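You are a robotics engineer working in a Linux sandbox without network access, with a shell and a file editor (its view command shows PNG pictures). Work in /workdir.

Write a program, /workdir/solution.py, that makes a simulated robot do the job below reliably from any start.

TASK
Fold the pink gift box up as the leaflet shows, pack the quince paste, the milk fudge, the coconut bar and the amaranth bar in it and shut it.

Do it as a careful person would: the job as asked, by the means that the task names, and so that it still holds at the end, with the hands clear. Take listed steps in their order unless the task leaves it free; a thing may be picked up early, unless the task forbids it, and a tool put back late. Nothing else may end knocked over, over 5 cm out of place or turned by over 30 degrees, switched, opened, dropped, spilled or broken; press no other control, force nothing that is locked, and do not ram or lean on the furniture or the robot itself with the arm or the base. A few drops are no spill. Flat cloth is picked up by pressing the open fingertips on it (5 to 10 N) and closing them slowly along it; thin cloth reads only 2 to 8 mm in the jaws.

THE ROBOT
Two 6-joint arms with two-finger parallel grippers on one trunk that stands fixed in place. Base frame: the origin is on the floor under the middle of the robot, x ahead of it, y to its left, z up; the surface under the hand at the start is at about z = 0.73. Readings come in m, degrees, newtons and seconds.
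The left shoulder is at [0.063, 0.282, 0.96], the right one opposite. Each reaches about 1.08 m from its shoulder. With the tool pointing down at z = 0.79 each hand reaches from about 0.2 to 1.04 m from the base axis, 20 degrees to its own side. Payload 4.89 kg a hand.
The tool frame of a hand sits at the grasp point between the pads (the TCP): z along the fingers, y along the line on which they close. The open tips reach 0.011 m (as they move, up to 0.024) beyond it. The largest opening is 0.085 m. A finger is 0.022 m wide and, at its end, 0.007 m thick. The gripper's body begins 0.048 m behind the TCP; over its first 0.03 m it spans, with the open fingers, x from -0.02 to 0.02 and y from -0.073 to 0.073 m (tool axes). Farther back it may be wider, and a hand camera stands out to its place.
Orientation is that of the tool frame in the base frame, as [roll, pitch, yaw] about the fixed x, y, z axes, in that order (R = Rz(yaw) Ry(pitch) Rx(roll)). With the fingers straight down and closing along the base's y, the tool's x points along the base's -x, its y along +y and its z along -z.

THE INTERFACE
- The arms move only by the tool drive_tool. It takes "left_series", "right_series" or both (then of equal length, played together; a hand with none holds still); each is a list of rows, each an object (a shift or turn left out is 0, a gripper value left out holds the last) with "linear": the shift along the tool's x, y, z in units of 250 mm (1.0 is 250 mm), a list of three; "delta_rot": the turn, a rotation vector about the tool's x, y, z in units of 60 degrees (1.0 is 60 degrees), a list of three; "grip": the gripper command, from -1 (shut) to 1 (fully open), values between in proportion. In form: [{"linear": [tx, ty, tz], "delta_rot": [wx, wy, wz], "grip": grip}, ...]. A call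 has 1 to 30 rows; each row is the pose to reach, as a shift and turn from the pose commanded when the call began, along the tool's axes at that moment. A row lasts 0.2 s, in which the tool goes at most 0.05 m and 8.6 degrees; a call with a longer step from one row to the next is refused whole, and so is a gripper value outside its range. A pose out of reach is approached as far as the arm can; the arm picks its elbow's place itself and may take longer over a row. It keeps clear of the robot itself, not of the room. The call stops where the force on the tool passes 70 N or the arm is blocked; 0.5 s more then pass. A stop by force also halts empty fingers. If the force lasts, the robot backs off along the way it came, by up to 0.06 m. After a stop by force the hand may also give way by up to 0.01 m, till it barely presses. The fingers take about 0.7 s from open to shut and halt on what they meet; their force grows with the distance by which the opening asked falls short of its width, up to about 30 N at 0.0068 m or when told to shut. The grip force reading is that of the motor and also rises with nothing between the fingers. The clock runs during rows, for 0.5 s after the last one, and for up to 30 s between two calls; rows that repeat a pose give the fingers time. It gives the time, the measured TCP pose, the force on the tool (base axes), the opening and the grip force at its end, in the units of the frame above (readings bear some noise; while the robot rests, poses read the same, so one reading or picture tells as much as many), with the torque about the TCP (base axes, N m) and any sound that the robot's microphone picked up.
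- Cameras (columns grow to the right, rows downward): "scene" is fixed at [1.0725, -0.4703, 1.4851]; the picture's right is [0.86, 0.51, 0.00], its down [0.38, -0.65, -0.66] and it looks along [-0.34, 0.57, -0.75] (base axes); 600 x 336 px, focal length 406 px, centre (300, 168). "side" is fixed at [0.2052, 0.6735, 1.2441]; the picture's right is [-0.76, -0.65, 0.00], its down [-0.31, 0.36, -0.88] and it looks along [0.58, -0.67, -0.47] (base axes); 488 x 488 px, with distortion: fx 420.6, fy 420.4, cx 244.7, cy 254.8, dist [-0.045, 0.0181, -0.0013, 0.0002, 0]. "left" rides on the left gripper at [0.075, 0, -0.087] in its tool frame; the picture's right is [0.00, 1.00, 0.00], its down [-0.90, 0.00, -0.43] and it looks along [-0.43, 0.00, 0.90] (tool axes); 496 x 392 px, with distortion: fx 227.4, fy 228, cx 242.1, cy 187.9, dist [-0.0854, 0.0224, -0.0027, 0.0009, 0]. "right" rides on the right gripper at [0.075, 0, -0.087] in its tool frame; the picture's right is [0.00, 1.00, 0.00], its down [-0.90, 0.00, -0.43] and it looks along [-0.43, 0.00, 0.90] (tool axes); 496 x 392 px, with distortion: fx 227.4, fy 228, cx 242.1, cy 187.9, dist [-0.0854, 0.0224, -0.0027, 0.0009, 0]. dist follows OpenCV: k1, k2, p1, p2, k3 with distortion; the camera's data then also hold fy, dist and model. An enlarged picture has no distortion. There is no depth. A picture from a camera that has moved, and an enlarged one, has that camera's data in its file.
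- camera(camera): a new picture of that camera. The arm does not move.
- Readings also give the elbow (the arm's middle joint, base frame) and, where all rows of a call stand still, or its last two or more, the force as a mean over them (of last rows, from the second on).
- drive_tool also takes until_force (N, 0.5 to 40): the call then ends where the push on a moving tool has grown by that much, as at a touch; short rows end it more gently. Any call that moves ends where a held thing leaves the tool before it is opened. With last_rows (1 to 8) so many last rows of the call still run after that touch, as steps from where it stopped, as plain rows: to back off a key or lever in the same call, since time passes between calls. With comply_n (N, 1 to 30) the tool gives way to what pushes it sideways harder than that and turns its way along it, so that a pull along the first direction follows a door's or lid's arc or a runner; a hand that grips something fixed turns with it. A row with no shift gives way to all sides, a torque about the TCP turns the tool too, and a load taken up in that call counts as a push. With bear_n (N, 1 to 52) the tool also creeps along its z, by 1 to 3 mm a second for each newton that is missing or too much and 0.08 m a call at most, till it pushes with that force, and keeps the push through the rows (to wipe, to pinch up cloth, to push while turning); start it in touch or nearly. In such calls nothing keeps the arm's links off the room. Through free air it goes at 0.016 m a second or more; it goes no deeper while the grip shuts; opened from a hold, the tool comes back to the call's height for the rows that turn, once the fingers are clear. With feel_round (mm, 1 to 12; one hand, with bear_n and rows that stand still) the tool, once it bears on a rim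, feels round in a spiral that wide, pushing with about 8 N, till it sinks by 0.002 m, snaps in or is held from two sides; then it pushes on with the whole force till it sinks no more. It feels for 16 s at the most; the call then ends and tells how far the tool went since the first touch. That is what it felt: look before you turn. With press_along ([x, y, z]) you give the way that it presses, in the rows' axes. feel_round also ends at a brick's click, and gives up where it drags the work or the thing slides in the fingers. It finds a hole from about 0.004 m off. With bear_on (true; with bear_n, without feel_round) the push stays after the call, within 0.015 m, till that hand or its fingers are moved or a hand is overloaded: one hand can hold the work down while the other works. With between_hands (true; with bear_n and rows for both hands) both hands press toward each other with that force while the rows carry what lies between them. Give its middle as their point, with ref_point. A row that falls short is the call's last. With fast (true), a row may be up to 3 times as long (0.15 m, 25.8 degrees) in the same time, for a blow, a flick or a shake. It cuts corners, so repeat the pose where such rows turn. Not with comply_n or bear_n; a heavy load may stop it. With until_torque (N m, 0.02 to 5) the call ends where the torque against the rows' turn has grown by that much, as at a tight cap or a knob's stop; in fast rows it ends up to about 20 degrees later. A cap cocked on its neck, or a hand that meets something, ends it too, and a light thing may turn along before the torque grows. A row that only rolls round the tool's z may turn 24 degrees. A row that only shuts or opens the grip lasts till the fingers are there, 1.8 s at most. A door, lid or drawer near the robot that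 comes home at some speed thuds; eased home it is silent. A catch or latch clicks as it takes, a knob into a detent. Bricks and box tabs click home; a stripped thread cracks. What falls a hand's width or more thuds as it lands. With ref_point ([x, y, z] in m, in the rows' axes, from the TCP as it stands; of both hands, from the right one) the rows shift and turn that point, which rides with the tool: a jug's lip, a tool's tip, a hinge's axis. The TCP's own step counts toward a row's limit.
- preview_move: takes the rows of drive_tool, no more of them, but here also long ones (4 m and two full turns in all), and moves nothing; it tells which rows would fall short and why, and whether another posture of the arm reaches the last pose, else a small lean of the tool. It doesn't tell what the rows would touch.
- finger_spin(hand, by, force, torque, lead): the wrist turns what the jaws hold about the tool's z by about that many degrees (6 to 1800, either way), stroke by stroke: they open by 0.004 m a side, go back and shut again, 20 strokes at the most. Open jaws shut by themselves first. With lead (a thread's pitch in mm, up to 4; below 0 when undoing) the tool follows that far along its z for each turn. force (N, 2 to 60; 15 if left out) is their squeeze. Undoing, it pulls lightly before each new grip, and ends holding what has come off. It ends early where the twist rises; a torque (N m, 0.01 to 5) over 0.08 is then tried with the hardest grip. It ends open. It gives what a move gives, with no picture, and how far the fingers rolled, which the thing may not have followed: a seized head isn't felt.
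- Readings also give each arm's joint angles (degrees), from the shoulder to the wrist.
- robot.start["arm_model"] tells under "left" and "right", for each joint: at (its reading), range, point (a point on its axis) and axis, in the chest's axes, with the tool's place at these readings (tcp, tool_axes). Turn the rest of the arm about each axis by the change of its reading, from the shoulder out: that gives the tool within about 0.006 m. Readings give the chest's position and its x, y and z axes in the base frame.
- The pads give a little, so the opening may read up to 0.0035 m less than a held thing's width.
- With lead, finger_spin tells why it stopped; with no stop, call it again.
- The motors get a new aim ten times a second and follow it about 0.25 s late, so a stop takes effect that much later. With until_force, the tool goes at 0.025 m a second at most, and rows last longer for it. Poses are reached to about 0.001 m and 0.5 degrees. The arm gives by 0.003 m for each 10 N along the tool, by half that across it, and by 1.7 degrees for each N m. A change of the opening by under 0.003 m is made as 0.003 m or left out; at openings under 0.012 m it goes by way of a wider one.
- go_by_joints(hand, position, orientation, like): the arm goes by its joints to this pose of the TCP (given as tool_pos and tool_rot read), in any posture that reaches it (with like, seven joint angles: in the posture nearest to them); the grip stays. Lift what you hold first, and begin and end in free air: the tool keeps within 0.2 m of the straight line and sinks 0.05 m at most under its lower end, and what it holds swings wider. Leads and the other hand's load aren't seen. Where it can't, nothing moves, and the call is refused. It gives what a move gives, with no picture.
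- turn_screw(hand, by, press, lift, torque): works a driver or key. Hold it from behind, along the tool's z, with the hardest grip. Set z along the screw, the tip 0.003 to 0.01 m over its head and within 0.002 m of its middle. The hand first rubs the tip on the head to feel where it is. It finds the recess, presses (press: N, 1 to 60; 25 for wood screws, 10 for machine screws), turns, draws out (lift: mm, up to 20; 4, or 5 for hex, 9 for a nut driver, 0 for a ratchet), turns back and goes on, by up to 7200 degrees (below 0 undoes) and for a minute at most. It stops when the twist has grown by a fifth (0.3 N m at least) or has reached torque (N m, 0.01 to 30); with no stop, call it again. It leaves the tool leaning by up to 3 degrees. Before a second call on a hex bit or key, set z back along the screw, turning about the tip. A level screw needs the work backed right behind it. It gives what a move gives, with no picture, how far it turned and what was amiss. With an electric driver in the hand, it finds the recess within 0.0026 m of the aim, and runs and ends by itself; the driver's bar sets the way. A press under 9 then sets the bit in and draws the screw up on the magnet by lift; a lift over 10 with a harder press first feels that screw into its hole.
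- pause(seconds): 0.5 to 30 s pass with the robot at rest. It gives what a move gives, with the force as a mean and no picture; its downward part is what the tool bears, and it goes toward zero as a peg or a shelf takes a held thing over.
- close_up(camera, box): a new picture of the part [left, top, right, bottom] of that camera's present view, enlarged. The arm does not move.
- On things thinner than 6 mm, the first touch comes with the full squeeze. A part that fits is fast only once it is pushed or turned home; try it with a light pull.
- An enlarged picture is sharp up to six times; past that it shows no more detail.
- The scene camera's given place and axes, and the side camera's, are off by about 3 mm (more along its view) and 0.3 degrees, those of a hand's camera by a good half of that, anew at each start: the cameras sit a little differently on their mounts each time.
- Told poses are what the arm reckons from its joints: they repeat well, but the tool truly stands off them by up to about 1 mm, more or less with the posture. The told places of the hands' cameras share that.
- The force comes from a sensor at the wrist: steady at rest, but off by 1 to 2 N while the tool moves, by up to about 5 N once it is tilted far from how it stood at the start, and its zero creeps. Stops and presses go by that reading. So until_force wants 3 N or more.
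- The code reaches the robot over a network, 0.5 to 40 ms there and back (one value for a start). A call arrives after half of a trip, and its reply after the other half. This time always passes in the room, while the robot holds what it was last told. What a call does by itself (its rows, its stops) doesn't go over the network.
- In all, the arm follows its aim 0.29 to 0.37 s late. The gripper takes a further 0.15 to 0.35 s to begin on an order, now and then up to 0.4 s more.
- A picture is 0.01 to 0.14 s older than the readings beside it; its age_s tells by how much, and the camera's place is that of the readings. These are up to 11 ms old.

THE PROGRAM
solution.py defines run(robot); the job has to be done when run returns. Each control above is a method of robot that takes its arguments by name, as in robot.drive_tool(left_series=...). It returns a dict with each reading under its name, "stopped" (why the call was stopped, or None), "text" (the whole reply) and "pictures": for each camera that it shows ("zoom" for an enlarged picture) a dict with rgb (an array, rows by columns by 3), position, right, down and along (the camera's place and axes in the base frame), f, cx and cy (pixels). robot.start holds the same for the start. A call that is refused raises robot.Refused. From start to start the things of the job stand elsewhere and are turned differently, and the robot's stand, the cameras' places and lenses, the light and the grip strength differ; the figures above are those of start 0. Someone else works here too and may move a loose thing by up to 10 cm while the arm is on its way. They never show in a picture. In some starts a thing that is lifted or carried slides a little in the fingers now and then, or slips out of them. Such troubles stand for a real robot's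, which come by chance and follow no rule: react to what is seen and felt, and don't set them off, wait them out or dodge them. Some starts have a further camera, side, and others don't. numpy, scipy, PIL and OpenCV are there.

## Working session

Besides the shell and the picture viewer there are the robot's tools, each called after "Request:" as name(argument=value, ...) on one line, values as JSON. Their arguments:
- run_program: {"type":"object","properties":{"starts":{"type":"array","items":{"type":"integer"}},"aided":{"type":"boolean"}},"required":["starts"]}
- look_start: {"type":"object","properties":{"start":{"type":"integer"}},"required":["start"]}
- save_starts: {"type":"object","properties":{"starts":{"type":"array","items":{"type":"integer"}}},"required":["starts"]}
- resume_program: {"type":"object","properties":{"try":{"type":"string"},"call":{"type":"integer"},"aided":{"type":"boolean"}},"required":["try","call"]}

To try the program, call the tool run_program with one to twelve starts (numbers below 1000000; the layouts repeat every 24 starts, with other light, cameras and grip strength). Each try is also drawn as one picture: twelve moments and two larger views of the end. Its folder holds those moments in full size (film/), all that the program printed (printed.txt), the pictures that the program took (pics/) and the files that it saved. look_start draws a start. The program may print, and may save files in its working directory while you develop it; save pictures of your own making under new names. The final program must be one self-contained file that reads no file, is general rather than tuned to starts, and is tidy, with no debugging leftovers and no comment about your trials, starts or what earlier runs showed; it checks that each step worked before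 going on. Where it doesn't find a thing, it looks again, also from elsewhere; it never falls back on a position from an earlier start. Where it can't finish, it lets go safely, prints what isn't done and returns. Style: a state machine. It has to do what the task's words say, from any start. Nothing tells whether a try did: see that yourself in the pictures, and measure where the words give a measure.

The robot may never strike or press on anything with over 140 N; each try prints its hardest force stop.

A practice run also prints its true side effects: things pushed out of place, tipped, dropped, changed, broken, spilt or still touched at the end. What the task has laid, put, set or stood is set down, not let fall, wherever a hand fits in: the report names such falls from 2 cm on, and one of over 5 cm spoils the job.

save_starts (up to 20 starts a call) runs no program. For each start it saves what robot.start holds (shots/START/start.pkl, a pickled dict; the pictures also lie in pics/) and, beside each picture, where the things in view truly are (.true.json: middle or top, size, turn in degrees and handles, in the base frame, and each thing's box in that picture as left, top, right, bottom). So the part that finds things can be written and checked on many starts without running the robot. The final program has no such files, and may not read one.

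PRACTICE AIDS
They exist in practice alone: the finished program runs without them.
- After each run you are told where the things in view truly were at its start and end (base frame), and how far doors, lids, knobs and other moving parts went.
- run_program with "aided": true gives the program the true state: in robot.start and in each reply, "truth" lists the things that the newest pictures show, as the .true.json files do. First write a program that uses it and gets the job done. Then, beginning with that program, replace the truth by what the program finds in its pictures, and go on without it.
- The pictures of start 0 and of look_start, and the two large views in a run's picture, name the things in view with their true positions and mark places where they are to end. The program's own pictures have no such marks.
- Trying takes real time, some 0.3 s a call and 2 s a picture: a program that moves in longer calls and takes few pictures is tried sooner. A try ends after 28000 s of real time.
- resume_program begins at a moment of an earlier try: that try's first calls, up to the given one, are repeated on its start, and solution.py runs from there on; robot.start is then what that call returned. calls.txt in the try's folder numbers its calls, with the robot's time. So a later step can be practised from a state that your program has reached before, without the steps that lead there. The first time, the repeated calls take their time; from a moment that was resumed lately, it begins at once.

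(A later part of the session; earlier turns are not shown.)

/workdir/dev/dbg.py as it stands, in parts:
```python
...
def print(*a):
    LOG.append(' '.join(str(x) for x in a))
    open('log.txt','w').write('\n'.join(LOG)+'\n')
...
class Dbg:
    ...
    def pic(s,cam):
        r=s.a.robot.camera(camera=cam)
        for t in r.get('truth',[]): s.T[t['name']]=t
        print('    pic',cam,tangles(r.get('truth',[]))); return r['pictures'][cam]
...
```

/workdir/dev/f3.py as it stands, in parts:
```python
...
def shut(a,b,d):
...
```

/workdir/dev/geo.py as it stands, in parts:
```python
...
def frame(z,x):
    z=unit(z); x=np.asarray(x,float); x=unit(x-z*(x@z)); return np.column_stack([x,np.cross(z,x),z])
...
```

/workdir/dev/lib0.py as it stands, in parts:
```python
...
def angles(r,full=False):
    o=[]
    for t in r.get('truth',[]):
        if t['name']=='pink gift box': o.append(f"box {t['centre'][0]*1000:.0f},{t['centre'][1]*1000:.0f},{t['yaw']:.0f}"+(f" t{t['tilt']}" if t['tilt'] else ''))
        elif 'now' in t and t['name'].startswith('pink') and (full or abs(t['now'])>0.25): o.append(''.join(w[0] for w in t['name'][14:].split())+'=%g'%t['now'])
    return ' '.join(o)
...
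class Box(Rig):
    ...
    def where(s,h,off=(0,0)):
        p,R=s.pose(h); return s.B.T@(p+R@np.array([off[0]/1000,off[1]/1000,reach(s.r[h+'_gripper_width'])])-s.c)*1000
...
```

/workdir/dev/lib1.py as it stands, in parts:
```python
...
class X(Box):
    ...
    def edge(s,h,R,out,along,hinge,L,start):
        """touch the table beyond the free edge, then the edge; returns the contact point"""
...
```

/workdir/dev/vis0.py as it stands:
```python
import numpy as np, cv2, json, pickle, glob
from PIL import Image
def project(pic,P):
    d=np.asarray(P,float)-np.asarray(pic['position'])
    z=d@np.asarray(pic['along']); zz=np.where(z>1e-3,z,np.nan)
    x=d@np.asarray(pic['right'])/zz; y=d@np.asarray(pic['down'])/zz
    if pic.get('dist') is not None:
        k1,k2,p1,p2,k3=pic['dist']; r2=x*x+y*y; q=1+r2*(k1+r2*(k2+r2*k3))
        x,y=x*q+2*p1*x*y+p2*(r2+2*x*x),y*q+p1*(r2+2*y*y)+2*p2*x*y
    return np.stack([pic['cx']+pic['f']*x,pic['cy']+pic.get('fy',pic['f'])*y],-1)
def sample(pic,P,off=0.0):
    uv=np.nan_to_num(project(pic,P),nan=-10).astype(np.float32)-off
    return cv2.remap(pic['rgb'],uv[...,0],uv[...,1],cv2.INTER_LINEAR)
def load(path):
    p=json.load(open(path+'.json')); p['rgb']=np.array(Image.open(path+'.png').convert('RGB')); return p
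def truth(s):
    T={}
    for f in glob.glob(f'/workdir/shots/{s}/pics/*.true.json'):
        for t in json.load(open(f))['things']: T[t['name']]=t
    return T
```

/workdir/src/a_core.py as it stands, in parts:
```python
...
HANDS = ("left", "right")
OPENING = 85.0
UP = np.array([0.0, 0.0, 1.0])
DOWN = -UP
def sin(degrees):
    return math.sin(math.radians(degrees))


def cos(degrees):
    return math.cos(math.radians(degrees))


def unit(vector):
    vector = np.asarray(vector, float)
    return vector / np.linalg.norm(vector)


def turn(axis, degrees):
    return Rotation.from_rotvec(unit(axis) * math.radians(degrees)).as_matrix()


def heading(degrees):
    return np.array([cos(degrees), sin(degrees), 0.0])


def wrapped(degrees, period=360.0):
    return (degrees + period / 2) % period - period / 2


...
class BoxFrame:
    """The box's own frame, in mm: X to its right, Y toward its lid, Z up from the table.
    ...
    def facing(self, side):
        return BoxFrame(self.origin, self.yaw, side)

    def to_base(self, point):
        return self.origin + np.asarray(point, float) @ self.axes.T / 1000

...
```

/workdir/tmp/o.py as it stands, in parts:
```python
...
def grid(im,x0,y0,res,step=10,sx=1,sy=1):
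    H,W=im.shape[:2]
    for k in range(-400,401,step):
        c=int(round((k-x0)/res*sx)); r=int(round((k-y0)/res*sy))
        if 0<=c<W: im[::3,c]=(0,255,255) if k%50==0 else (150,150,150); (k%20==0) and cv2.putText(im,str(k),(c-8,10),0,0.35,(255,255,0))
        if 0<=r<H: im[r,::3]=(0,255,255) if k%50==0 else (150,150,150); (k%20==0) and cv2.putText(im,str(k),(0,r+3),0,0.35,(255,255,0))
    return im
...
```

View /workdir/tmp/a.png

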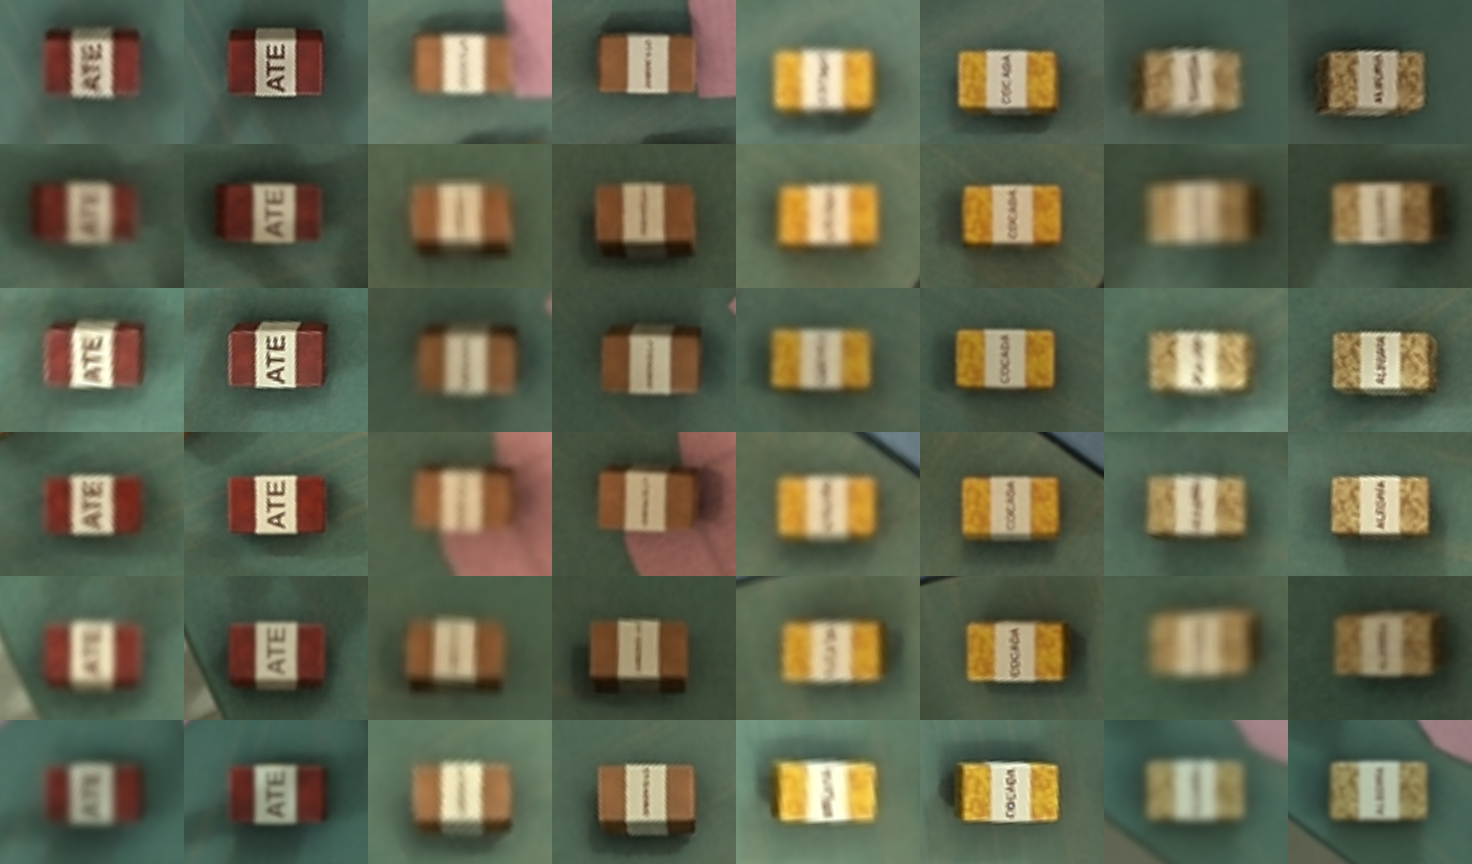

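```bash
cd /workdir; python3 - <<'E'
import sys; sys.path.insert(0,'dev')
from vis0 import *
np.set_printoptions(precision=2,suppress=True,linewidth=200)
print(sorted({(tuple(np.round(st['left_tool_rot'])),tuple(np.round(st['right_tool_rot'])),tuple(np.round(st['chest position'],2))) for st in (pickle.load(open(f'shots/{s}/start.pkl','rb')) for s in range(24))})[:3])
P=np.array([pickle.load(open(f'shots/{s}/start.pkl','rb'))[h+'_tool_pos'] for s in range(24) for h in ('left','right')]); print(np.abs(P).min(0),np.abs(P).max(0))
print([ (lambda p:(p['rgb'].shape[:2],round(p['f'])))(pickle.load(open(f'shots/{s}/start.pkl','rb'))['pictures']['left']) for s in range(24)])
for s in range(24,30):
    T=truth(s%24)
    for f in ('004_zoom','005_zoom'):
        p=load(f'runs/039_start{s}/pics/{f}'); o=f'{s} {f[:3]}'
        def ch(c,yaw,xs,ys,z):
            a=np.radians(yaw); X,Y=np.meshgrid(np.array(xs)/1000,np.array(ys)/1000)
            P=np.stack([c[0]+X*np.cos(a)-Y*np.sin(a),c[1]+X*np.sin(a)+Y*np.cos(a),0*X+z],-1)
            v=np.median(sample(p,P,.5).reshape(-1,3),0)
            if v.max()==0: return ' -'
            l=np.log(v+10.); return f"({l[0]-l[1]:.2f},{(l[0]+l[1])/2-l[2]:.2f},{l[1]:.1f})"
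        b=T['pink gift box']; o+=' pink'+ch(b['centre'],b['yaw'],range(-70,70,5),range(-40,100,5),.7316)+' tab'+ch(b['centre'],b['yaw'],list(range(-180,-140,5))+list(range(140,180,5)),range(70,200,5),.73)+' floor'+ch((0.48,p['position'][1]),0,range(-20,20,5),range(-50,50,5),.73)
        for n in ('quince paste','milk fudge','coconut bar','amaranth bar'):
            t=T[n]
            if (t['centre'][1]>0)==(f[2]=='4'): o+=' '+n[:3]+ch(t['centre'],t['yaw'],[-25,-22,-19,-16,16,19,22,25],range(-12,13,3),.747)+ch(t['centre'],t['yaw'],[-9,-8,-7,7,8,9],range(-12,13,3),.747)
        print(o)
E
```

```text
[((np.float64(-180.0), np.float64(0.0), np.float64(-180.0)), (np.float64(-180.0), np.float64(0.0), np.float64(-180.0)), (np.float64(-0.0), np.float64(-0.0), np.float64(0.96))), ((np.float64(-180.0), np.float64(0.0), np.float64(-180.0)), (np.float64(-180.0), np.float64(0.0), np.float64(180.0)), (np.float64(-0.0), np.float64(0.0), np.float64(0.96))), ((np.float64(-180.0), np.float64(0.0), np.float64(-180.0)), (np.float64(180.0), np.float64(0.0), np.float64(180.0)), (np.float64(0.0), np.float64(-0.0), np.float64(0.96)))]
[0.5  0.11 0.96] [0.7  0.44 1.07]
[((392, 496), 227), ((392, 496), 227), ((392, 496), 227), ((392, 496), 227), ((392, 496), 227), ((392, 496), 227), ((392, 496), 227), ((392, 496), 227), ((392, 496), 227), ((392, 496), 227), ((392, 496), 227), ((392, 496), 227), ((392, 496), 227), ((392, 496), 227), ((392, 496), 227), ((392, 496), 227), ((392, 496), 227), ((392, 496), 227), ((392, 496), 227), ((392, 496), 227), ((392, 496), 227), ((392, 496), 227), ((392, 496), 227), ((392, 496), 227)]
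24 004 pink(0.31,0.14,4.9) tab(-0.15,0.09,4.6) floor - qui(0.72,0.50,4.0)(0.05,0.16,5.2) ama(0.21,0.44,4.7)(0.07,0.19,5.2)
24 005 pink(0.31,0.15,4.9) tab(-0.19,0.07,4.6) floor - mil(0.37,0.60,4.6)(0.05,0.17,5.3) coc(0.27,1.10,5.0)(0.07,0.21,5.3)
25 004 pink(0.35,0.23,4.8) tab(-0.14,0.14,4.7) floor - qui(0.69,0.53,3.9)(0.07,0.22,5.2) ama(0.21,0.58,4.8)(0.08,0.24,5.2)
25 005 pink(0.36,0.25,4.8) tab(-0.15,0.13,4.7) floor - mil(0.44,0.73,4.4)(0.12,0.32,5.1) coc(0.34,1.28,4.9)(0.11,0.28,5.2)
26 004 pink(0.28,0.16,5.0) tab(-0.16,0.11,4.8) floor - qui(0.62,0.48,4.2)(0.00,0.15,5.5) ama(0.16,0.51,5.0)(0.03,0.18,5.4)
26 005 pink(0.31,0.19,4.8) tab(-0.11,0.17,3.6) floor - mil(0.38,0.62,4.4)(0.07,0.23,5.2) coc(0.30,1.20,4.9)(0.10,0.31,5.1)
27 004 pink(0.33,0.21,5.0) tab(-0.10,0.17,3.7) floor - qui(0.83,0.68,4.0)(0.04,0.21,5.4) ama(0.17,0.55,5.1)(0.04,0.20,5.4)
27 005 pink(0.35,0.24,4.8) tab(-0.16,0.14,4.7) floor - mil(0.42,0.71,4.5)(0.12,0.32,5.2) coc(0.30,1.21,5.0)(0.10,0.27,5.3)
28 004 pink(0.32,0.21,4.8) tab(-0.13,0.18,4.6) floor - qui(0.76,0.59,4.0)(0.04,0.20,5.3) ama(0.20,0.57,4.7)(0.08,0.28,5.1)
28 005 pink(0.33,0.22,4.8) tab(-0.24,0.12,4.4) floor - mil(0.40,0.72,4.4)(0.09,0.30,5.1) coc(0.30,1.25,4.9)(0.08,0.27,5.2)
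29 004 pink(0.20,0.09,4.9) tab(-0.31,-0.00,4.7) floor - qui(0.72,0.53,3.9)(-0.03,0.12,5.2) ama(0.08,0.45,5.0)(-0.06,0.10,5.3)
29 005 pink(0.25,0.11,5.1) tab(-0.18,0.14,4.6) floor - mil(0.34,0.59,4.7)(0.03,0.21,5.3) coc(0.23,1.15,5.2)(0.01,0.16,5.4)
```

```bash
cd /workdir; cat > src/b_card.py <<'E'


# The blank, in the box's frame. Each panel: the panel it hangs on, a point of its hinge, the way it
# points from there when flat, and its outline. All hinges read 0 degrees when flat and 90 when shut.
CARD = 1.6
HALF_WIDTH, HALF_DEPTH, WALL, LID, FLAP = 83.4, 53.4, 52.4, 104.5, 46.4
RIM = CARD / 2 + WALL


def rectangle(x0, x1, y0, y1):
    return [(x0, y0), (x1, y0), (x1, y1), (x0, y1)]


def arc(x, y, radius, first, last):
    return [(x + radius * cos(angle), y + radius * sin(angle)) for angle in np.linspace(first, last, 7)]


def mirrored(outline, x=1, y=1):
    return [(x * point[0], y * point[1]) for point in outline]


def blank_panels():
    panels = {
        "base": (None, (0, 0), (0, 1), rectangle(-85.85, 85.85, -53.4, 53.4)),
        "front wall": ("base", (0, -53.4), (0, -1),
                       [(-83.4, -53.4), (-83.4, -105.7), *arc(0, -105.7, 11, 180, 0), (83.4, -105.7), (83.4, -53.4)]),
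        "back wall": ("base", (0, 53.4), (0, 1), rectangle(-83.4, 83.4, 53.4, 105.8)),
        "lid": ("back wall", (0, 105.8), (0, 1), rectangle(-77.8, 77.8, 105.8, 210.3)),
        "flap": ("lid", (0, 210.3), (0, 1),
                 [(73.6, 210.3), *arc(49.6, 232.7, 24, 0, 90), *arc(-49.6, 232.7, 24, 90, 180), (-73.6, 210.3)])}
    ear = [(83.4, 55.5), (129, 56), (132.7, 59.7), (132.7, 88), (108, 102), (83.4, 104)]
    inner = [(142.65, 51.3), (192.8, 48.2), (192.8, 37.5), (194.6, 37.5), (194.6, 18.5), (192.8, 18.5)]
    wing = [(77.8, 107.8), (85, 108.8), (92, 112.7), (99.5, 119), (107, 128.5), (114, 140), (121.5, 152),
            (121.5, 189.5), (77.8, 205.5)]
    for side, hand in ((-1, "left"), (1, "right")):
        for name, parent, hinge, outline in (
                ("front ear", "front wall", 83.4, mirrored(ear, y=-1)), ("back ear", "back wall", 83.4, ear),
                ("outer wall", "base", 85.85, rectangle(85.85, 137.8, -54.3, 54.3)),
                ("wall top", hand + " outer wall", 137.8, rectangle(137.8, 142.65, -51.5, 51.5)),
                ("inner wall", hand + " wall top", 142.65, inner + mirrored(inner[::-1], y=-1)),
                ("wing", "lid", 77.8, wing)):
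            panels[f"{hand} {name}"] = (parent, (side * hinge, 0), (side, 0), mirrored(outline, x=side))
    return panels


def edge_points(outline, spacing=5.0):
    """Points along an outline, and the way out of it at each."""
    corners = np.array([(x, y, 0.0) for x, y in outline])
    following = np.roll(corners, -1, 0)
    sense = np.sign(np.cross(corners, following)[:, 2].sum())
    points, outward = [], []
    for first, last in zip(corners, following):
        count = round(np.linalg.norm(last - first) / spacing)
        points += [first + (last - first) * (step + 0.5) / count for step in range(count)]
        outward += [sense * unit(np.cross(last - first, UP))] * count
    return np.array(points), np.array(outward)


PANELS = blank_panels()
OUTLINES = {name: np.array([(x, y, 0.0) for x, y in panel[3]]) for name, panel in PANELS.items()}
EDGES = {name: edge_points(panel[3]) for name, panel in PANELS.items()}


def folded(box, angles, parts):
    """Where points given on the flat panels are in the base frame, with the hinges at these angles."""
    places = {None: (np.eye(3), UP * CARD / 2)}
    for name, (parent, hinge, outward, _) in PANELS.items():
        rotation, shift = places[parent]
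        fold, pivot = turn((outward[1], -outward[0], 0), angles.get(name, 0.0)), np.array([*hinge, 0.0])
        places[name] = rotation @ fold, shift + rotation @ (pivot - fold @ pivot)
    return {name: box.facing(1).to_base(points @ places[name][0].T + places[name][1]) for name, points in parts.items()}
E
cat > src/c_vision.py <<'E'


class View:
    """An enlarged picture from a hand's camera. Its channels: redness, yellowness and brightness, all logarithmic."""

    def __init__(self, hand, picture):
        self.hand = hand
        self.position = np.array(picture["position"], float)
        self.axes = np.column_stack([picture["right"], picture["down"], picture["along"]]).astype(float)
        self.focal, self.centre = picture["f"], np.array([picture["cx"], picture["cy"]]) - 0.5
        red, green, blue = cv2.split(np.log(cv2.GaussianBlur(np.float32(picture["rgb"]), (0, 0), 0.7) + 10))
        self.colour = cv2.merge([red - green, (red + green) / 2 - blue, (red + green + blue) / 3])
        self.mount = np.zeros(6)

    def project(self, points, mount=None):
        """Pixels of base-frame points. `mount` corrects the camera's place (mm) and aim (degrees)."""
        mount = self.mount if mount is None else mount
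        seen = (points - self.position) @ self.axes - mount[:3] / 1000
        seen = seen + np.cross(seen, np.radians(mount[3:]))
        return self.centre + self.focal * seen[..., :2] / np.maximum(seen[..., 2:], 1e-3)

    def read(self, pixels):
        """The colours at an array (rows, columns, 2) of pixels; NaN outside the picture."""
        return cv2.remap(self.colour, np.float32(np.clip(pixels, -9, 9999)), None, cv2.INTER_LINEAR,
                         borderValue=(math.nan,) * 3)


class Grid:
    """A level raster in the base frame: rows along x, columns along y."""

    def __init__(self, low, high, step):
        self.low, self.step = np.array(low[:2], float), step
        self.x, self.y = np.meshgrid(np.arange(low[0], high[0], step), np.arange(low[1], high[1], step), indexing="ij")

    def photo(self, view, height):
        return view.read(view.project(np.dstack([self.x, self.y, np.full_like(self.x, height)])))

    def place(self, cell):
        return self.low + np.asarray(cell) * self.step

    def paint(self, outlines):
        """The cells inside any of these base-frame polygons."""
        mask = np.zeros(self.x.shape, np.uint8)
        for outline in outlines:
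            cells = (np.asarray(outline)[:, :2] - self.low) / self.step
            cv2.fillPoly(mask, [np.int32(np.round(cells[:, ::-1] * 16))], 1, shift=4)
        return mask > 0


def blend(photos):
    """The mean of the photos that show each cell; NaN where none does."""
    photos = np.array(photos)
    count = np.isfinite(photos).sum(0)
    return np.where(count > 0, np.nansum(photos, 0) / np.maximum(count, 1), np.nan).astype(np.float32)


def grown(mask, cells):
    return cv2.distanceTransform(np.uint8(~mask), cv2.DIST_L2, 5) <= cells


def filtered(image, kernel):
    """The mean of an image over a mask centred on each cell."""
    return cv2.filter2D(image, -1, np.float32(kernel / kernel.sum()))


def search_blank(views, grid, table):
    """The rough pose of the flat blank: where its shape is redder than its surroundings by most."""
    photo = blend([grid.photo(view, table) for view in views])
    redness = np.float32(np.nan_to_num(np.clip(photo[..., 0] - np.maximum(photo[..., 1] - 0.3, 0), -0.1, 0.25)))
    reach = 70 * grid.step
    stamp = Grid((-reach, -reach), (reach + grid.step / 2,) * 2, grid.step)
    best = (-math.inf, None)
    for yaw in range(-180, 180, 4):
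        inside = stamp.paint(folded(BoxFrame((0, 0, 0), yaw), {}, OUTLINES).values())
        contrast = filtered(redness, inside) - filtered(redness, grown(inside, 6) & ~inside)
        cell = np.unravel_index(contrast.argmax(), contrast.shape)
        if contrast[cell] > best[0]:
            best = contrast[cell], BoxFrame((*grid.place(cell), table), yaw)
    return best[1]


def outline_marks(view, box, angles, reach):
    """Looks up to `reach` mm across the model's silhouette for the step from pink card to something else.

    Returns which edge points are on the silhouette, which of them were found, their pixels and normals."""
    points, beside = (np.vstack(list(folded(box, angles, {name: edge[0] + out * edge[1] for name, edge in EDGES.items()})
                                     .values())) for out in (0, 1))
    along = np.vstack(list(folded(box, angles, {name: edge[0] + np.cross(edge[1], UP) for name, edge in EDGES.items()})
                           .values()))
    pixels = view.project(points)
    tangents = view.project(along) - pixels
    tangents /= np.linalg.norm(tangents, axis=1, keepdims=True) + 1e-9
    normals = tangents[:, ::-1] * (1, -1)
    normals *= np.sign(np.sum(normals * (view.project(beside) - pixels), 1, keepdims=True))
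    scale = view.focal / np.linalg.norm(points - view.position, axis=1)[:, None, None] / 1000
    covered = np.zeros(view.colour.shape[:2], np.uint8)
    for outline in folded(box, angles, OUTLINES).values():
        cv2.fillPoly(covered, [np.int32(np.clip(view.project(outline), -4000, 4000) * 16)], 1, shift=4)

    def across(offsets, shift=0.0):
        return np.float32(pixels[:, None] + scale * (offsets[:, None] * normals[:, None] + shift * tangents[:, None]))

    cover = cv2.remap(covered, across(np.array([-4.0, 2.5, 5.0])), None, cv2.INTER_NEAREST, borderValue=2)
    on_outline = (cover == (1, 0, 0)).all(1)
    offsets = np.arange(-reach - 3, reach + 3.1, 0.5)
    profile = np.mean([view.read(across(offsets, shift)) for shift in (-1.5, 0, 1.5)], 0)
    smooth = cv2.blur(profile, (5, 1))
    drop = np.nan_to_num(smooth[:, :-6, 0] - smooth[:, 6:, 0])
    drop[~(smooth[:, 6:, 2] > DARK) | ~(smooth[:, :-6, 0] > 0.1) | ~(smooth[:, :-6, 1] < 0.45)] = 0
    peak = drop.argmax(1)
    weights = np.maximum(drop - drop.max(1, keepdims=True) * 0.6, 0) * (abs(np.arange(drop.shape[1]) - peak[:, None]) < 7)
    found = on_outline & (drop.max(1) > 0.1)
    distance = weights @ offsets[3:-3] / (weights.sum(1) + 1e-9)
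    return on_outline, found, pixels + scale[:, 0] * distance[:, None] * normals, normals / scale[:, 0]


def fit_box(views, box, angles, hinges=(), mounts=None, reaches=(14, 7, 4, 3)):
    """Fits the box's pose, the hinges named and, if given, the cameras' mounts to the silhouette in the views.

    Returns the pose, all angles and the share of the silhouette that agrees with them."""
    parts = {name: edge[0] for name, edge in EDGES.items()}
    hands = list(mounts or ())
    start = np.r_[0, 0, 0, [angles[name] for name in hinges], np.zeros(6 * len(hands))]
    spread = np.r_[30, 30, 10, [10] * len(hinges), [1.5, 1.5, 2, 0.2, 0.2, 0.2] * len(hands)]

    def model(values):
        pose = BoxFrame(box.origin + (values[0] / 1000, values[1] / 1000, 0), box.yaw + values[2])
        return pose, {**angles, **dict(zip(hinges, values[3:]))}, dict(zip(hands, values[3 + len(hinges):].reshape(-1, 6)))

    def misses(values, marks):
        pose, bent, moved = model(values)
        points = np.vstack(list(folded(pose, bent, parts).values()))
        return np.concatenate([np.sum((view.project(points[found], moved.get(view.hand)) - pixels[found]) * normals[found], 1)
                               for view, (_, found, pixels, normals) in zip(views, marks)])

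    values = start.copy()
    for reach in reaches:
        marks = [outline_marks(view, *model(values)[:2], reach) for view in views]
        for _ in range(4):
            miss = misses(values, marks)
            slopes = np.array([misses(values + step, marks) - miss for step in np.eye(len(values)) * 0.01]) * 100
            weighted = slopes * 0.3 / (1 + (miss * 4 / reach) ** 2)
            values -= np.linalg.solve(weighted @ slopes.T + np.diag(spread ** -2.0),
                                      weighted @ miss + (values - start) / spread ** 2)
    pose, bent, moved = model(values)
    for hand in hands:
        mounts[hand][:] = moved[hand]
    return pose, bent, np.sum(abs(misses(values, marks)) < 1.8) / max(40, sum(mark[0].sum() for mark in marks))
E
sed -i 's/^UP = np.array(\[0.0, 0.0, 1.0\])/UP = np.array([0.0, 0.0, 1.0])/' src/a_core.py
cat > dev/vt.py <<'E'
import sys,time; sys.path.insert(0,'/workdir/dev')
from vis0 import load,truth,pickle,json,glob,Image
import os
for f in sorted(glob.glob('/workdir/src/[a-d]_*.py')): exec(compile(open(f).read(),f,'exec'))
np.set_printoptions(precision=2,suppress=True,linewidth=200)
def overlay(pic,view,box,ang,marks=None,k=2):
    im=cv2.resize(pic['rgb'],None,fx=k,fy=k,interpolation=cv2.INTER_CUBIC)
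    for o in folded(box,ang,OUTLINES).values(): cv2.polylines(im,[np.int32(((view.project(o)+.5)*k-.5)*16)],True,(0,255,255),1,cv2.LINE_AA,4)
    if marks:
        for p in marks[2][marks[1]]: cv2.circle(im,tuple(np.int32(((p+.5)*k-.5)*16)),24,(255,255,0),-1,cv2.LINE_AA,4)
    return im
E
cat > /tmp/t.py <<'E'
exec(open('/workdir/dev/vt.py').read()); DARK=3.7
ims=[]
for s in range(24,30):
    T=truth(s%24); b=T['pink gift box']
    pics=[load(f'runs/039_start{s}/pics/{f}') for f in ('004_zoom','005_zoom')]
    V=[View(h,p) for h,p in zip(HANDS,pics)]
    t=time.time(); box=search_blank(V,Grid((0.3,-0.62),(1.15,0.62),0.004),0.73); t1=time.time()
    o=f"{s} {(box.origin[:2]-b['centre'][:2])*1000} {wrapped(box.yaw-b['yaw'])}"
    for vs in (V,V[:1],V[1:]):
        f,_,q=fit_box(vs,box,{}); o+=f" | {(f.origin[:2]-b['centre'][:2])*1000} {wrapped(f.yaw-b['yaw']):.2f} q={q:.2f}"
    print(o,round(t1-t,1),round(time.time()-t1,1))
    f,_,q=fit_box(V[:1],box,{}); ims.append(overlay(pics[0],V[0],f,{},outline_marks(V[0],f,{},4)))
Image.fromarray(np.vstack([np.hstack(ims[:2]),np.hstack(ims[3:6:2])])).save('tmp/a.png')
E
python3 /tmp/t.py
```

```text
24 [0. 0.] 0.0 | [-3.01 -1.6 ] -0.14 q=0.50 | [-2.97 -2.64] -0.01 q=0.90 | [-2.98  4.18] 0.22 q=0.77 1.3 0.5
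25 [-1. -3.] 0.0 | [ 1.23 -0.95] -0.31 q=0.49 | [-3.48 -4.04] 0.11 q=0.41 | [ 1.51 -0.76] -0.32 q=0.65 1.0 0.4
26 [2. 1.] 1.0 | [0.17 0.96] -0.40 q=0.70 | [0.21 0.78] -0.39 q=1.00 | [-1.3   4.55] -0.17 q=0.64 1.0 0.4
27 [ 1. -1.] -1.0 | [0.55 0.53] -0.07 q=0.85 | [0.44 0.91] -0.09 q=0.78 | [0.33 0.08] -0.06 q=0.95 1.0 0.4
28 [0. 1.] 1.0 | [-0.91  0.7 ] -0.15 q=0.50 | [-1.15 -1.27] -0.08 q=0.70 | [-2.04  3.44] 0.11 q=0.60 1.0 0.4
29 [1. 3.] -1.0 | [0.81 2.02] -0.03 q=0.64 | [1.52 2.76] 0.10 q=0.96 | [-1.59  0.26] 0.00 q=0.97 1.1 0.4
```

View /workdir/tmp/a.png

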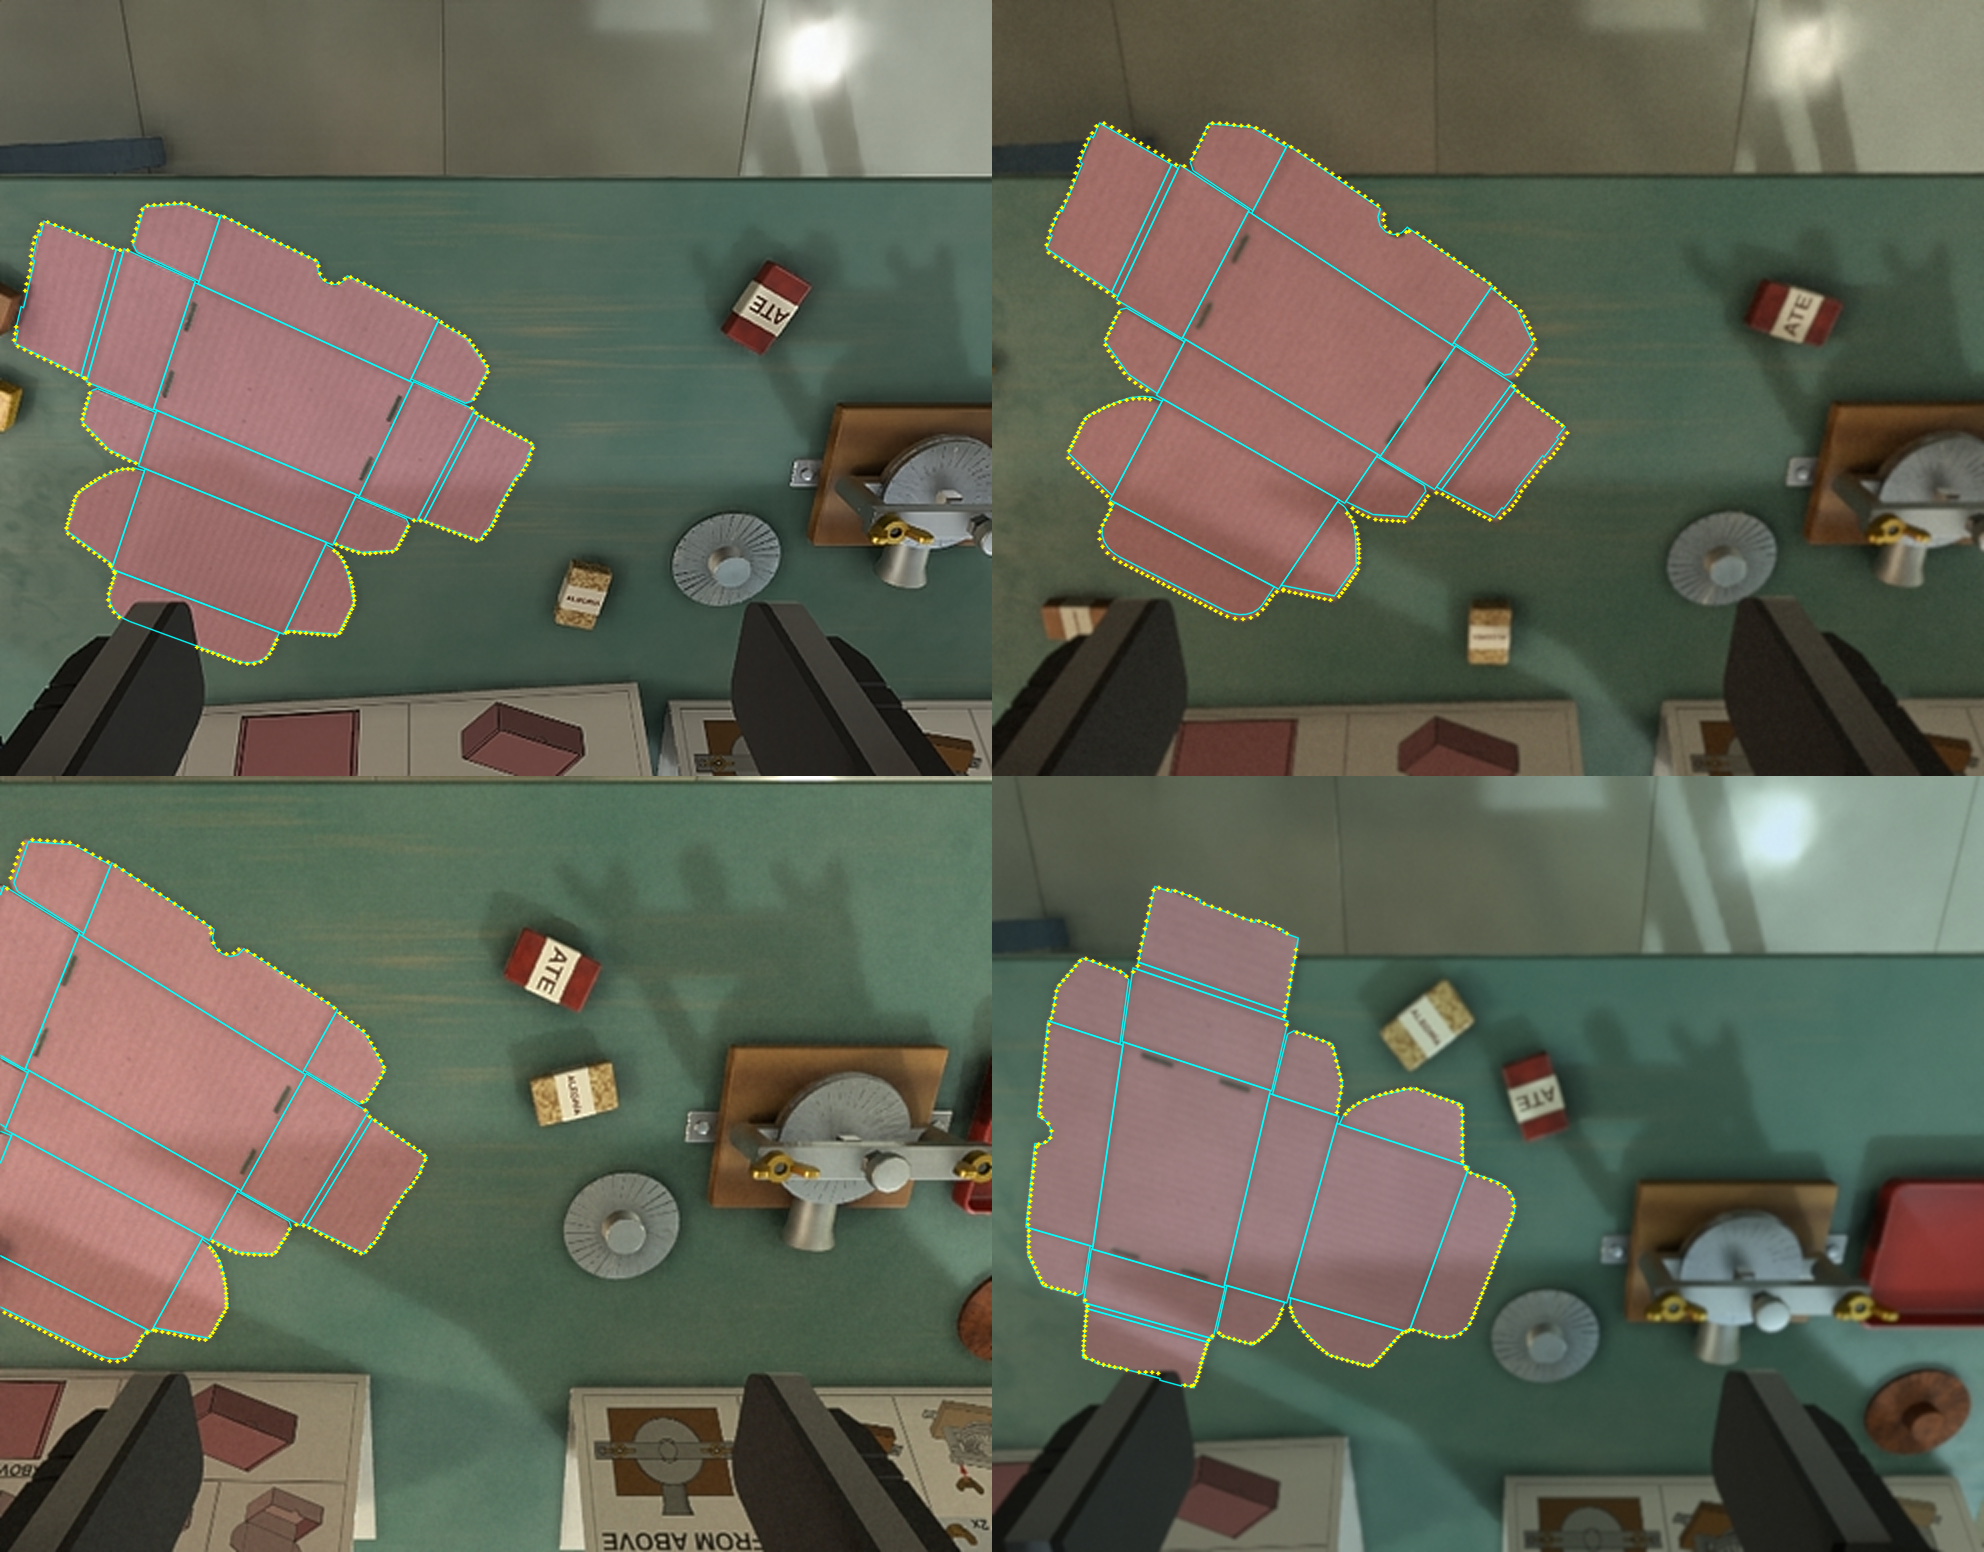

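```bash
cd /workdir; cat > src/d_scene.py <<'E'


class Table:
    """The free top of the table round the blank, its near edge and what stands on it."""

    def __init__(self, views, grid, box, sweets):
        self.grid = grid
        blank = grid.paint(folded(box, {}, OUTLINES).values())
        loose = grown(blank, 5) | grown(grid.paint(sweet.outline() for sweet in sweets), 9)
        ring = grown(blank, 25) & ~loose
        strangeness = []
        for hand in {view.hand for view in views}:
            photo = blend([grid.photo(view, box.origin[2]) for view in views if view.hand == hand])
            if np.isfinite(photo[ring & grown(blank, 25), 0]).sum() > 500:
                usual = np.nanmedian(photo[ring], 0)
                strangeness.append(np.hypot(photo[..., 0] - usual[0], (photo[..., 1] - usual[1]) * 0.45))
        strangeness = cv2.medianBlur(np.float32(np.nan_to_num(np.fmin.reduce(strangeness), nan=1.0)), 5)
        top = (strangeness < 0.085) & ~loose
        self.edge = self._near_edge(strangeness, top, loose)
        inland = self.inland(np.dstack([grid.x, grid.y])) > 0
        specks = ~grown(~grown(top | loose, 5), 5)
        parts = cv2.connectedComponents(np.uint8(specks & inland))[1]
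        self.free = parts == np.bincount(parts[blank & inland]).argmax()
        self.room = cv2.distanceTransform(np.uint8(self.free | ~inland), cv2.DIST_L2, 5) * grid.step * 1000

    def _near_edge(self, strangeness, top, loose):
        """The line x = slope * y + offset along which the table begins."""
        level = np.where(loose, np.nan, np.minimum(strangeness, 0.15))
        window = np.lib.stride_tricks.sliding_window_view(level, 8, 0)
        step = np.nan_to_num(window[..., :4].mean(-1) - window[..., 4:].mean(-1))
        rows, columns = np.indices(step.shape)
        best = (-math.inf,)
        for slope in np.arange(-0.2, 0.2, 0.004):
            votes = np.bincount(np.int32(rows - slope * self.grid.y[:-7] / self.grid.step + 200.5).ravel(), step.ravel())
            best = max(best, (votes.max(), slope, self.grid.low[0] + (votes.argmax() - 196.5) * self.grid.step))
        return best[1:]

    def inland(self, points):
        """How far (mm) points lie beyond the near edge."""
        return (points[..., 0] - np.polyval(self.edge, points[..., 1])) * 1000


class Sweet(BoxFrame):
    """A sweet lying flat: X runs along it."""

    def __init__(self, origin, yaw, score=0.0, tint=None):
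        super().__init__(origin, yaw)
        self.score, self.tint = score, tint

    def outline(self):
        return self.to_base([(x, y, 0) for x, y in rectangle(-29, 29, -17, 17)])


def search_sweets(views, grid, table, yaws, count):
    """The best matches for a pale band between two warm-coloured ends."""
    photo = blend([grid.photo(view, table + SWEET_HEIGHT / 1000) for view in views])
    seen = np.isfinite(photo[..., 0])
    redness, yellowness, brightness = cv2.split(np.nan_to_num(photo))
    warmth = yellowness + 0.15 * redness
    reach = round(0.046 / grid.step)
    rows, columns = np.indices((2 * reach + 1,) * 2) - reach
    scores = []
    for yaw in yaws:
        along, across = (np.dstack([rows, columns]) @ heading(yaw + quarter)[:2] * grid.step * 1000 for quarter in (0, 90))

        def patch(first, last, near, far):
            share = lambda value, low, high: np.clip(np.minimum(value - low, high - value) / (grid.step * 1000) + 0.5, 0, 1)
            return share(along, first, last) * share(across, near, far)

        band = patch(-12, 12, -17, 17)
        pale, dull = filtered(brightness - warmth, band), filtered(warmth, band)
        cues = []
        for first, last, beyond in ((12, 29, patch(12, 36, -24, 24)), (-29, -12, patch(-36, -12, -24, 24))):
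            end = patch(first, last, -17, 17)
            warm = filtered(warmth, end)
            cues += [warm - dull, warm - filtered(warmth, beyond - end), pale - filtered(brightness - warmth, end)]
        cues += [filtered(brightness, band) - filtered(brightness, patch(-12, 12, *flank)) + 0.1 for flank in ((17, 24), (-24, -17))]
        scores.append(np.prod(np.maximum(cues, 0), 0) ** (1 / len(cues)))
    score, angle = np.max(scores, 0) * seen, np.argmax(scores, 0)
    sweets = []
    for _ in range(count):
        cell = np.unravel_index(score.argmax(), score.shape)
        sweet = Sweet((*grid.place(cell), table), yaws[angle[cell]], score[cell])
        ends, band = (grid.paint(sweet.to_base([(x, y, 0) for x, y in rectangle(*span, -12, 12)]) for span in spans)
                      for spans in (((16, 25), (-25, -16)), ((-9, 9),)))
        sweet.tint = (np.nanmedian(photo[ends], 0) - np.nanmedian(photo[band], 0))[:2]
        score[grown(grid.paint([sweet.outline()]), 0.015 / grid.step)] = 0
        sweets.append(sweet)
    return sweets
E
cat > /tmp/t.py <<'E'
exec(open('/workdir/dev/vt.py').read()); DARK=3.7; SWEET_HEIGHT=17
import warnings; warnings.simplefilter('ignore')
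ims=[]
for s in range(24,30):
    T=truth(s%24); b=T['pink gift box']
    pics=[load(f'runs/039_start{s}/pics/{f}') for f in ('004_zoom','005_zoom')]
    V=[View(h,p) for h,p in zip(HANDS,pics)]
    box=BoxFrame((*b['centre'][:2],.73),b['yaw']); G=Grid((0.4,-0.62),(1.12,0.62),0.002)
    t=time.time(); S=search_sweets(V,G,0.73,range(0,180,15),7); t1=time.time()
    o=''
    for w in S:
        n=min((n for n in ('quince paste','milk fudge','coconut bar','amaranth bar')),key=lambda n:np.linalg.norm(w.origin[:2]-T[n]['centre'][:2])); e=(w.origin[:2]-T[n]['centre'][:2])*1000
        o+=f" {w.score:.2f}"+(f" {n[:3]}{e.round()}{wrapped(w.yaw-T[n]['yaw'],180):.0f}{w.tint}" if np.abs(e).max()<20 else f"x{w.origin[:2]}")
    tb=Table(V,G,box,S[:4]); print(s,o,np.array(tb.edge)*1000,round(t1-t,1),round(time.time()-t1,1))
    ph=np.maximum(*[sample(p,np.dstack([G.x,G.y,0*G.x+.73]),.5) for p in pics]); ph[~tb.free]//=2; ph[...,2][~tb.free]+=100; ims.append(ph)
Image.fromarray(np.vstack([np.hstack(ims[:3]),np.hstack(ims[3:])])).save('tmp/a.png')
E
python3 /tmp/t.py
```

```text
24  0.83 coc[-4.  6.]-4[0.19 0.91] 0.61 mil[-4.  4.]2[0.31 0.44] 0.58 qui[-2. -4.]-2[0.67 0.34] 0.43 ama[-4. -5.]-2[0.12 0.31] 0.24x[0.88 0.59] 0.18x[0.85 0.5 ] 0.14x[1.12 0.45] [  0. 617.] 2.3 0.3Traceback (most recent call last):
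  File "/tmp/t.py", line 15, in <module>
    ph=np.maximum(*[sample(p,np.dstack([G.x,G.y,0*G.x+.73]),.5) for p in pics]); ph[~tb.free]//=2; ph[...,2][~tb.free]+=100; ims.append(ph)
                    ^^^^^^
NameError: name 'sample' is not defined
```

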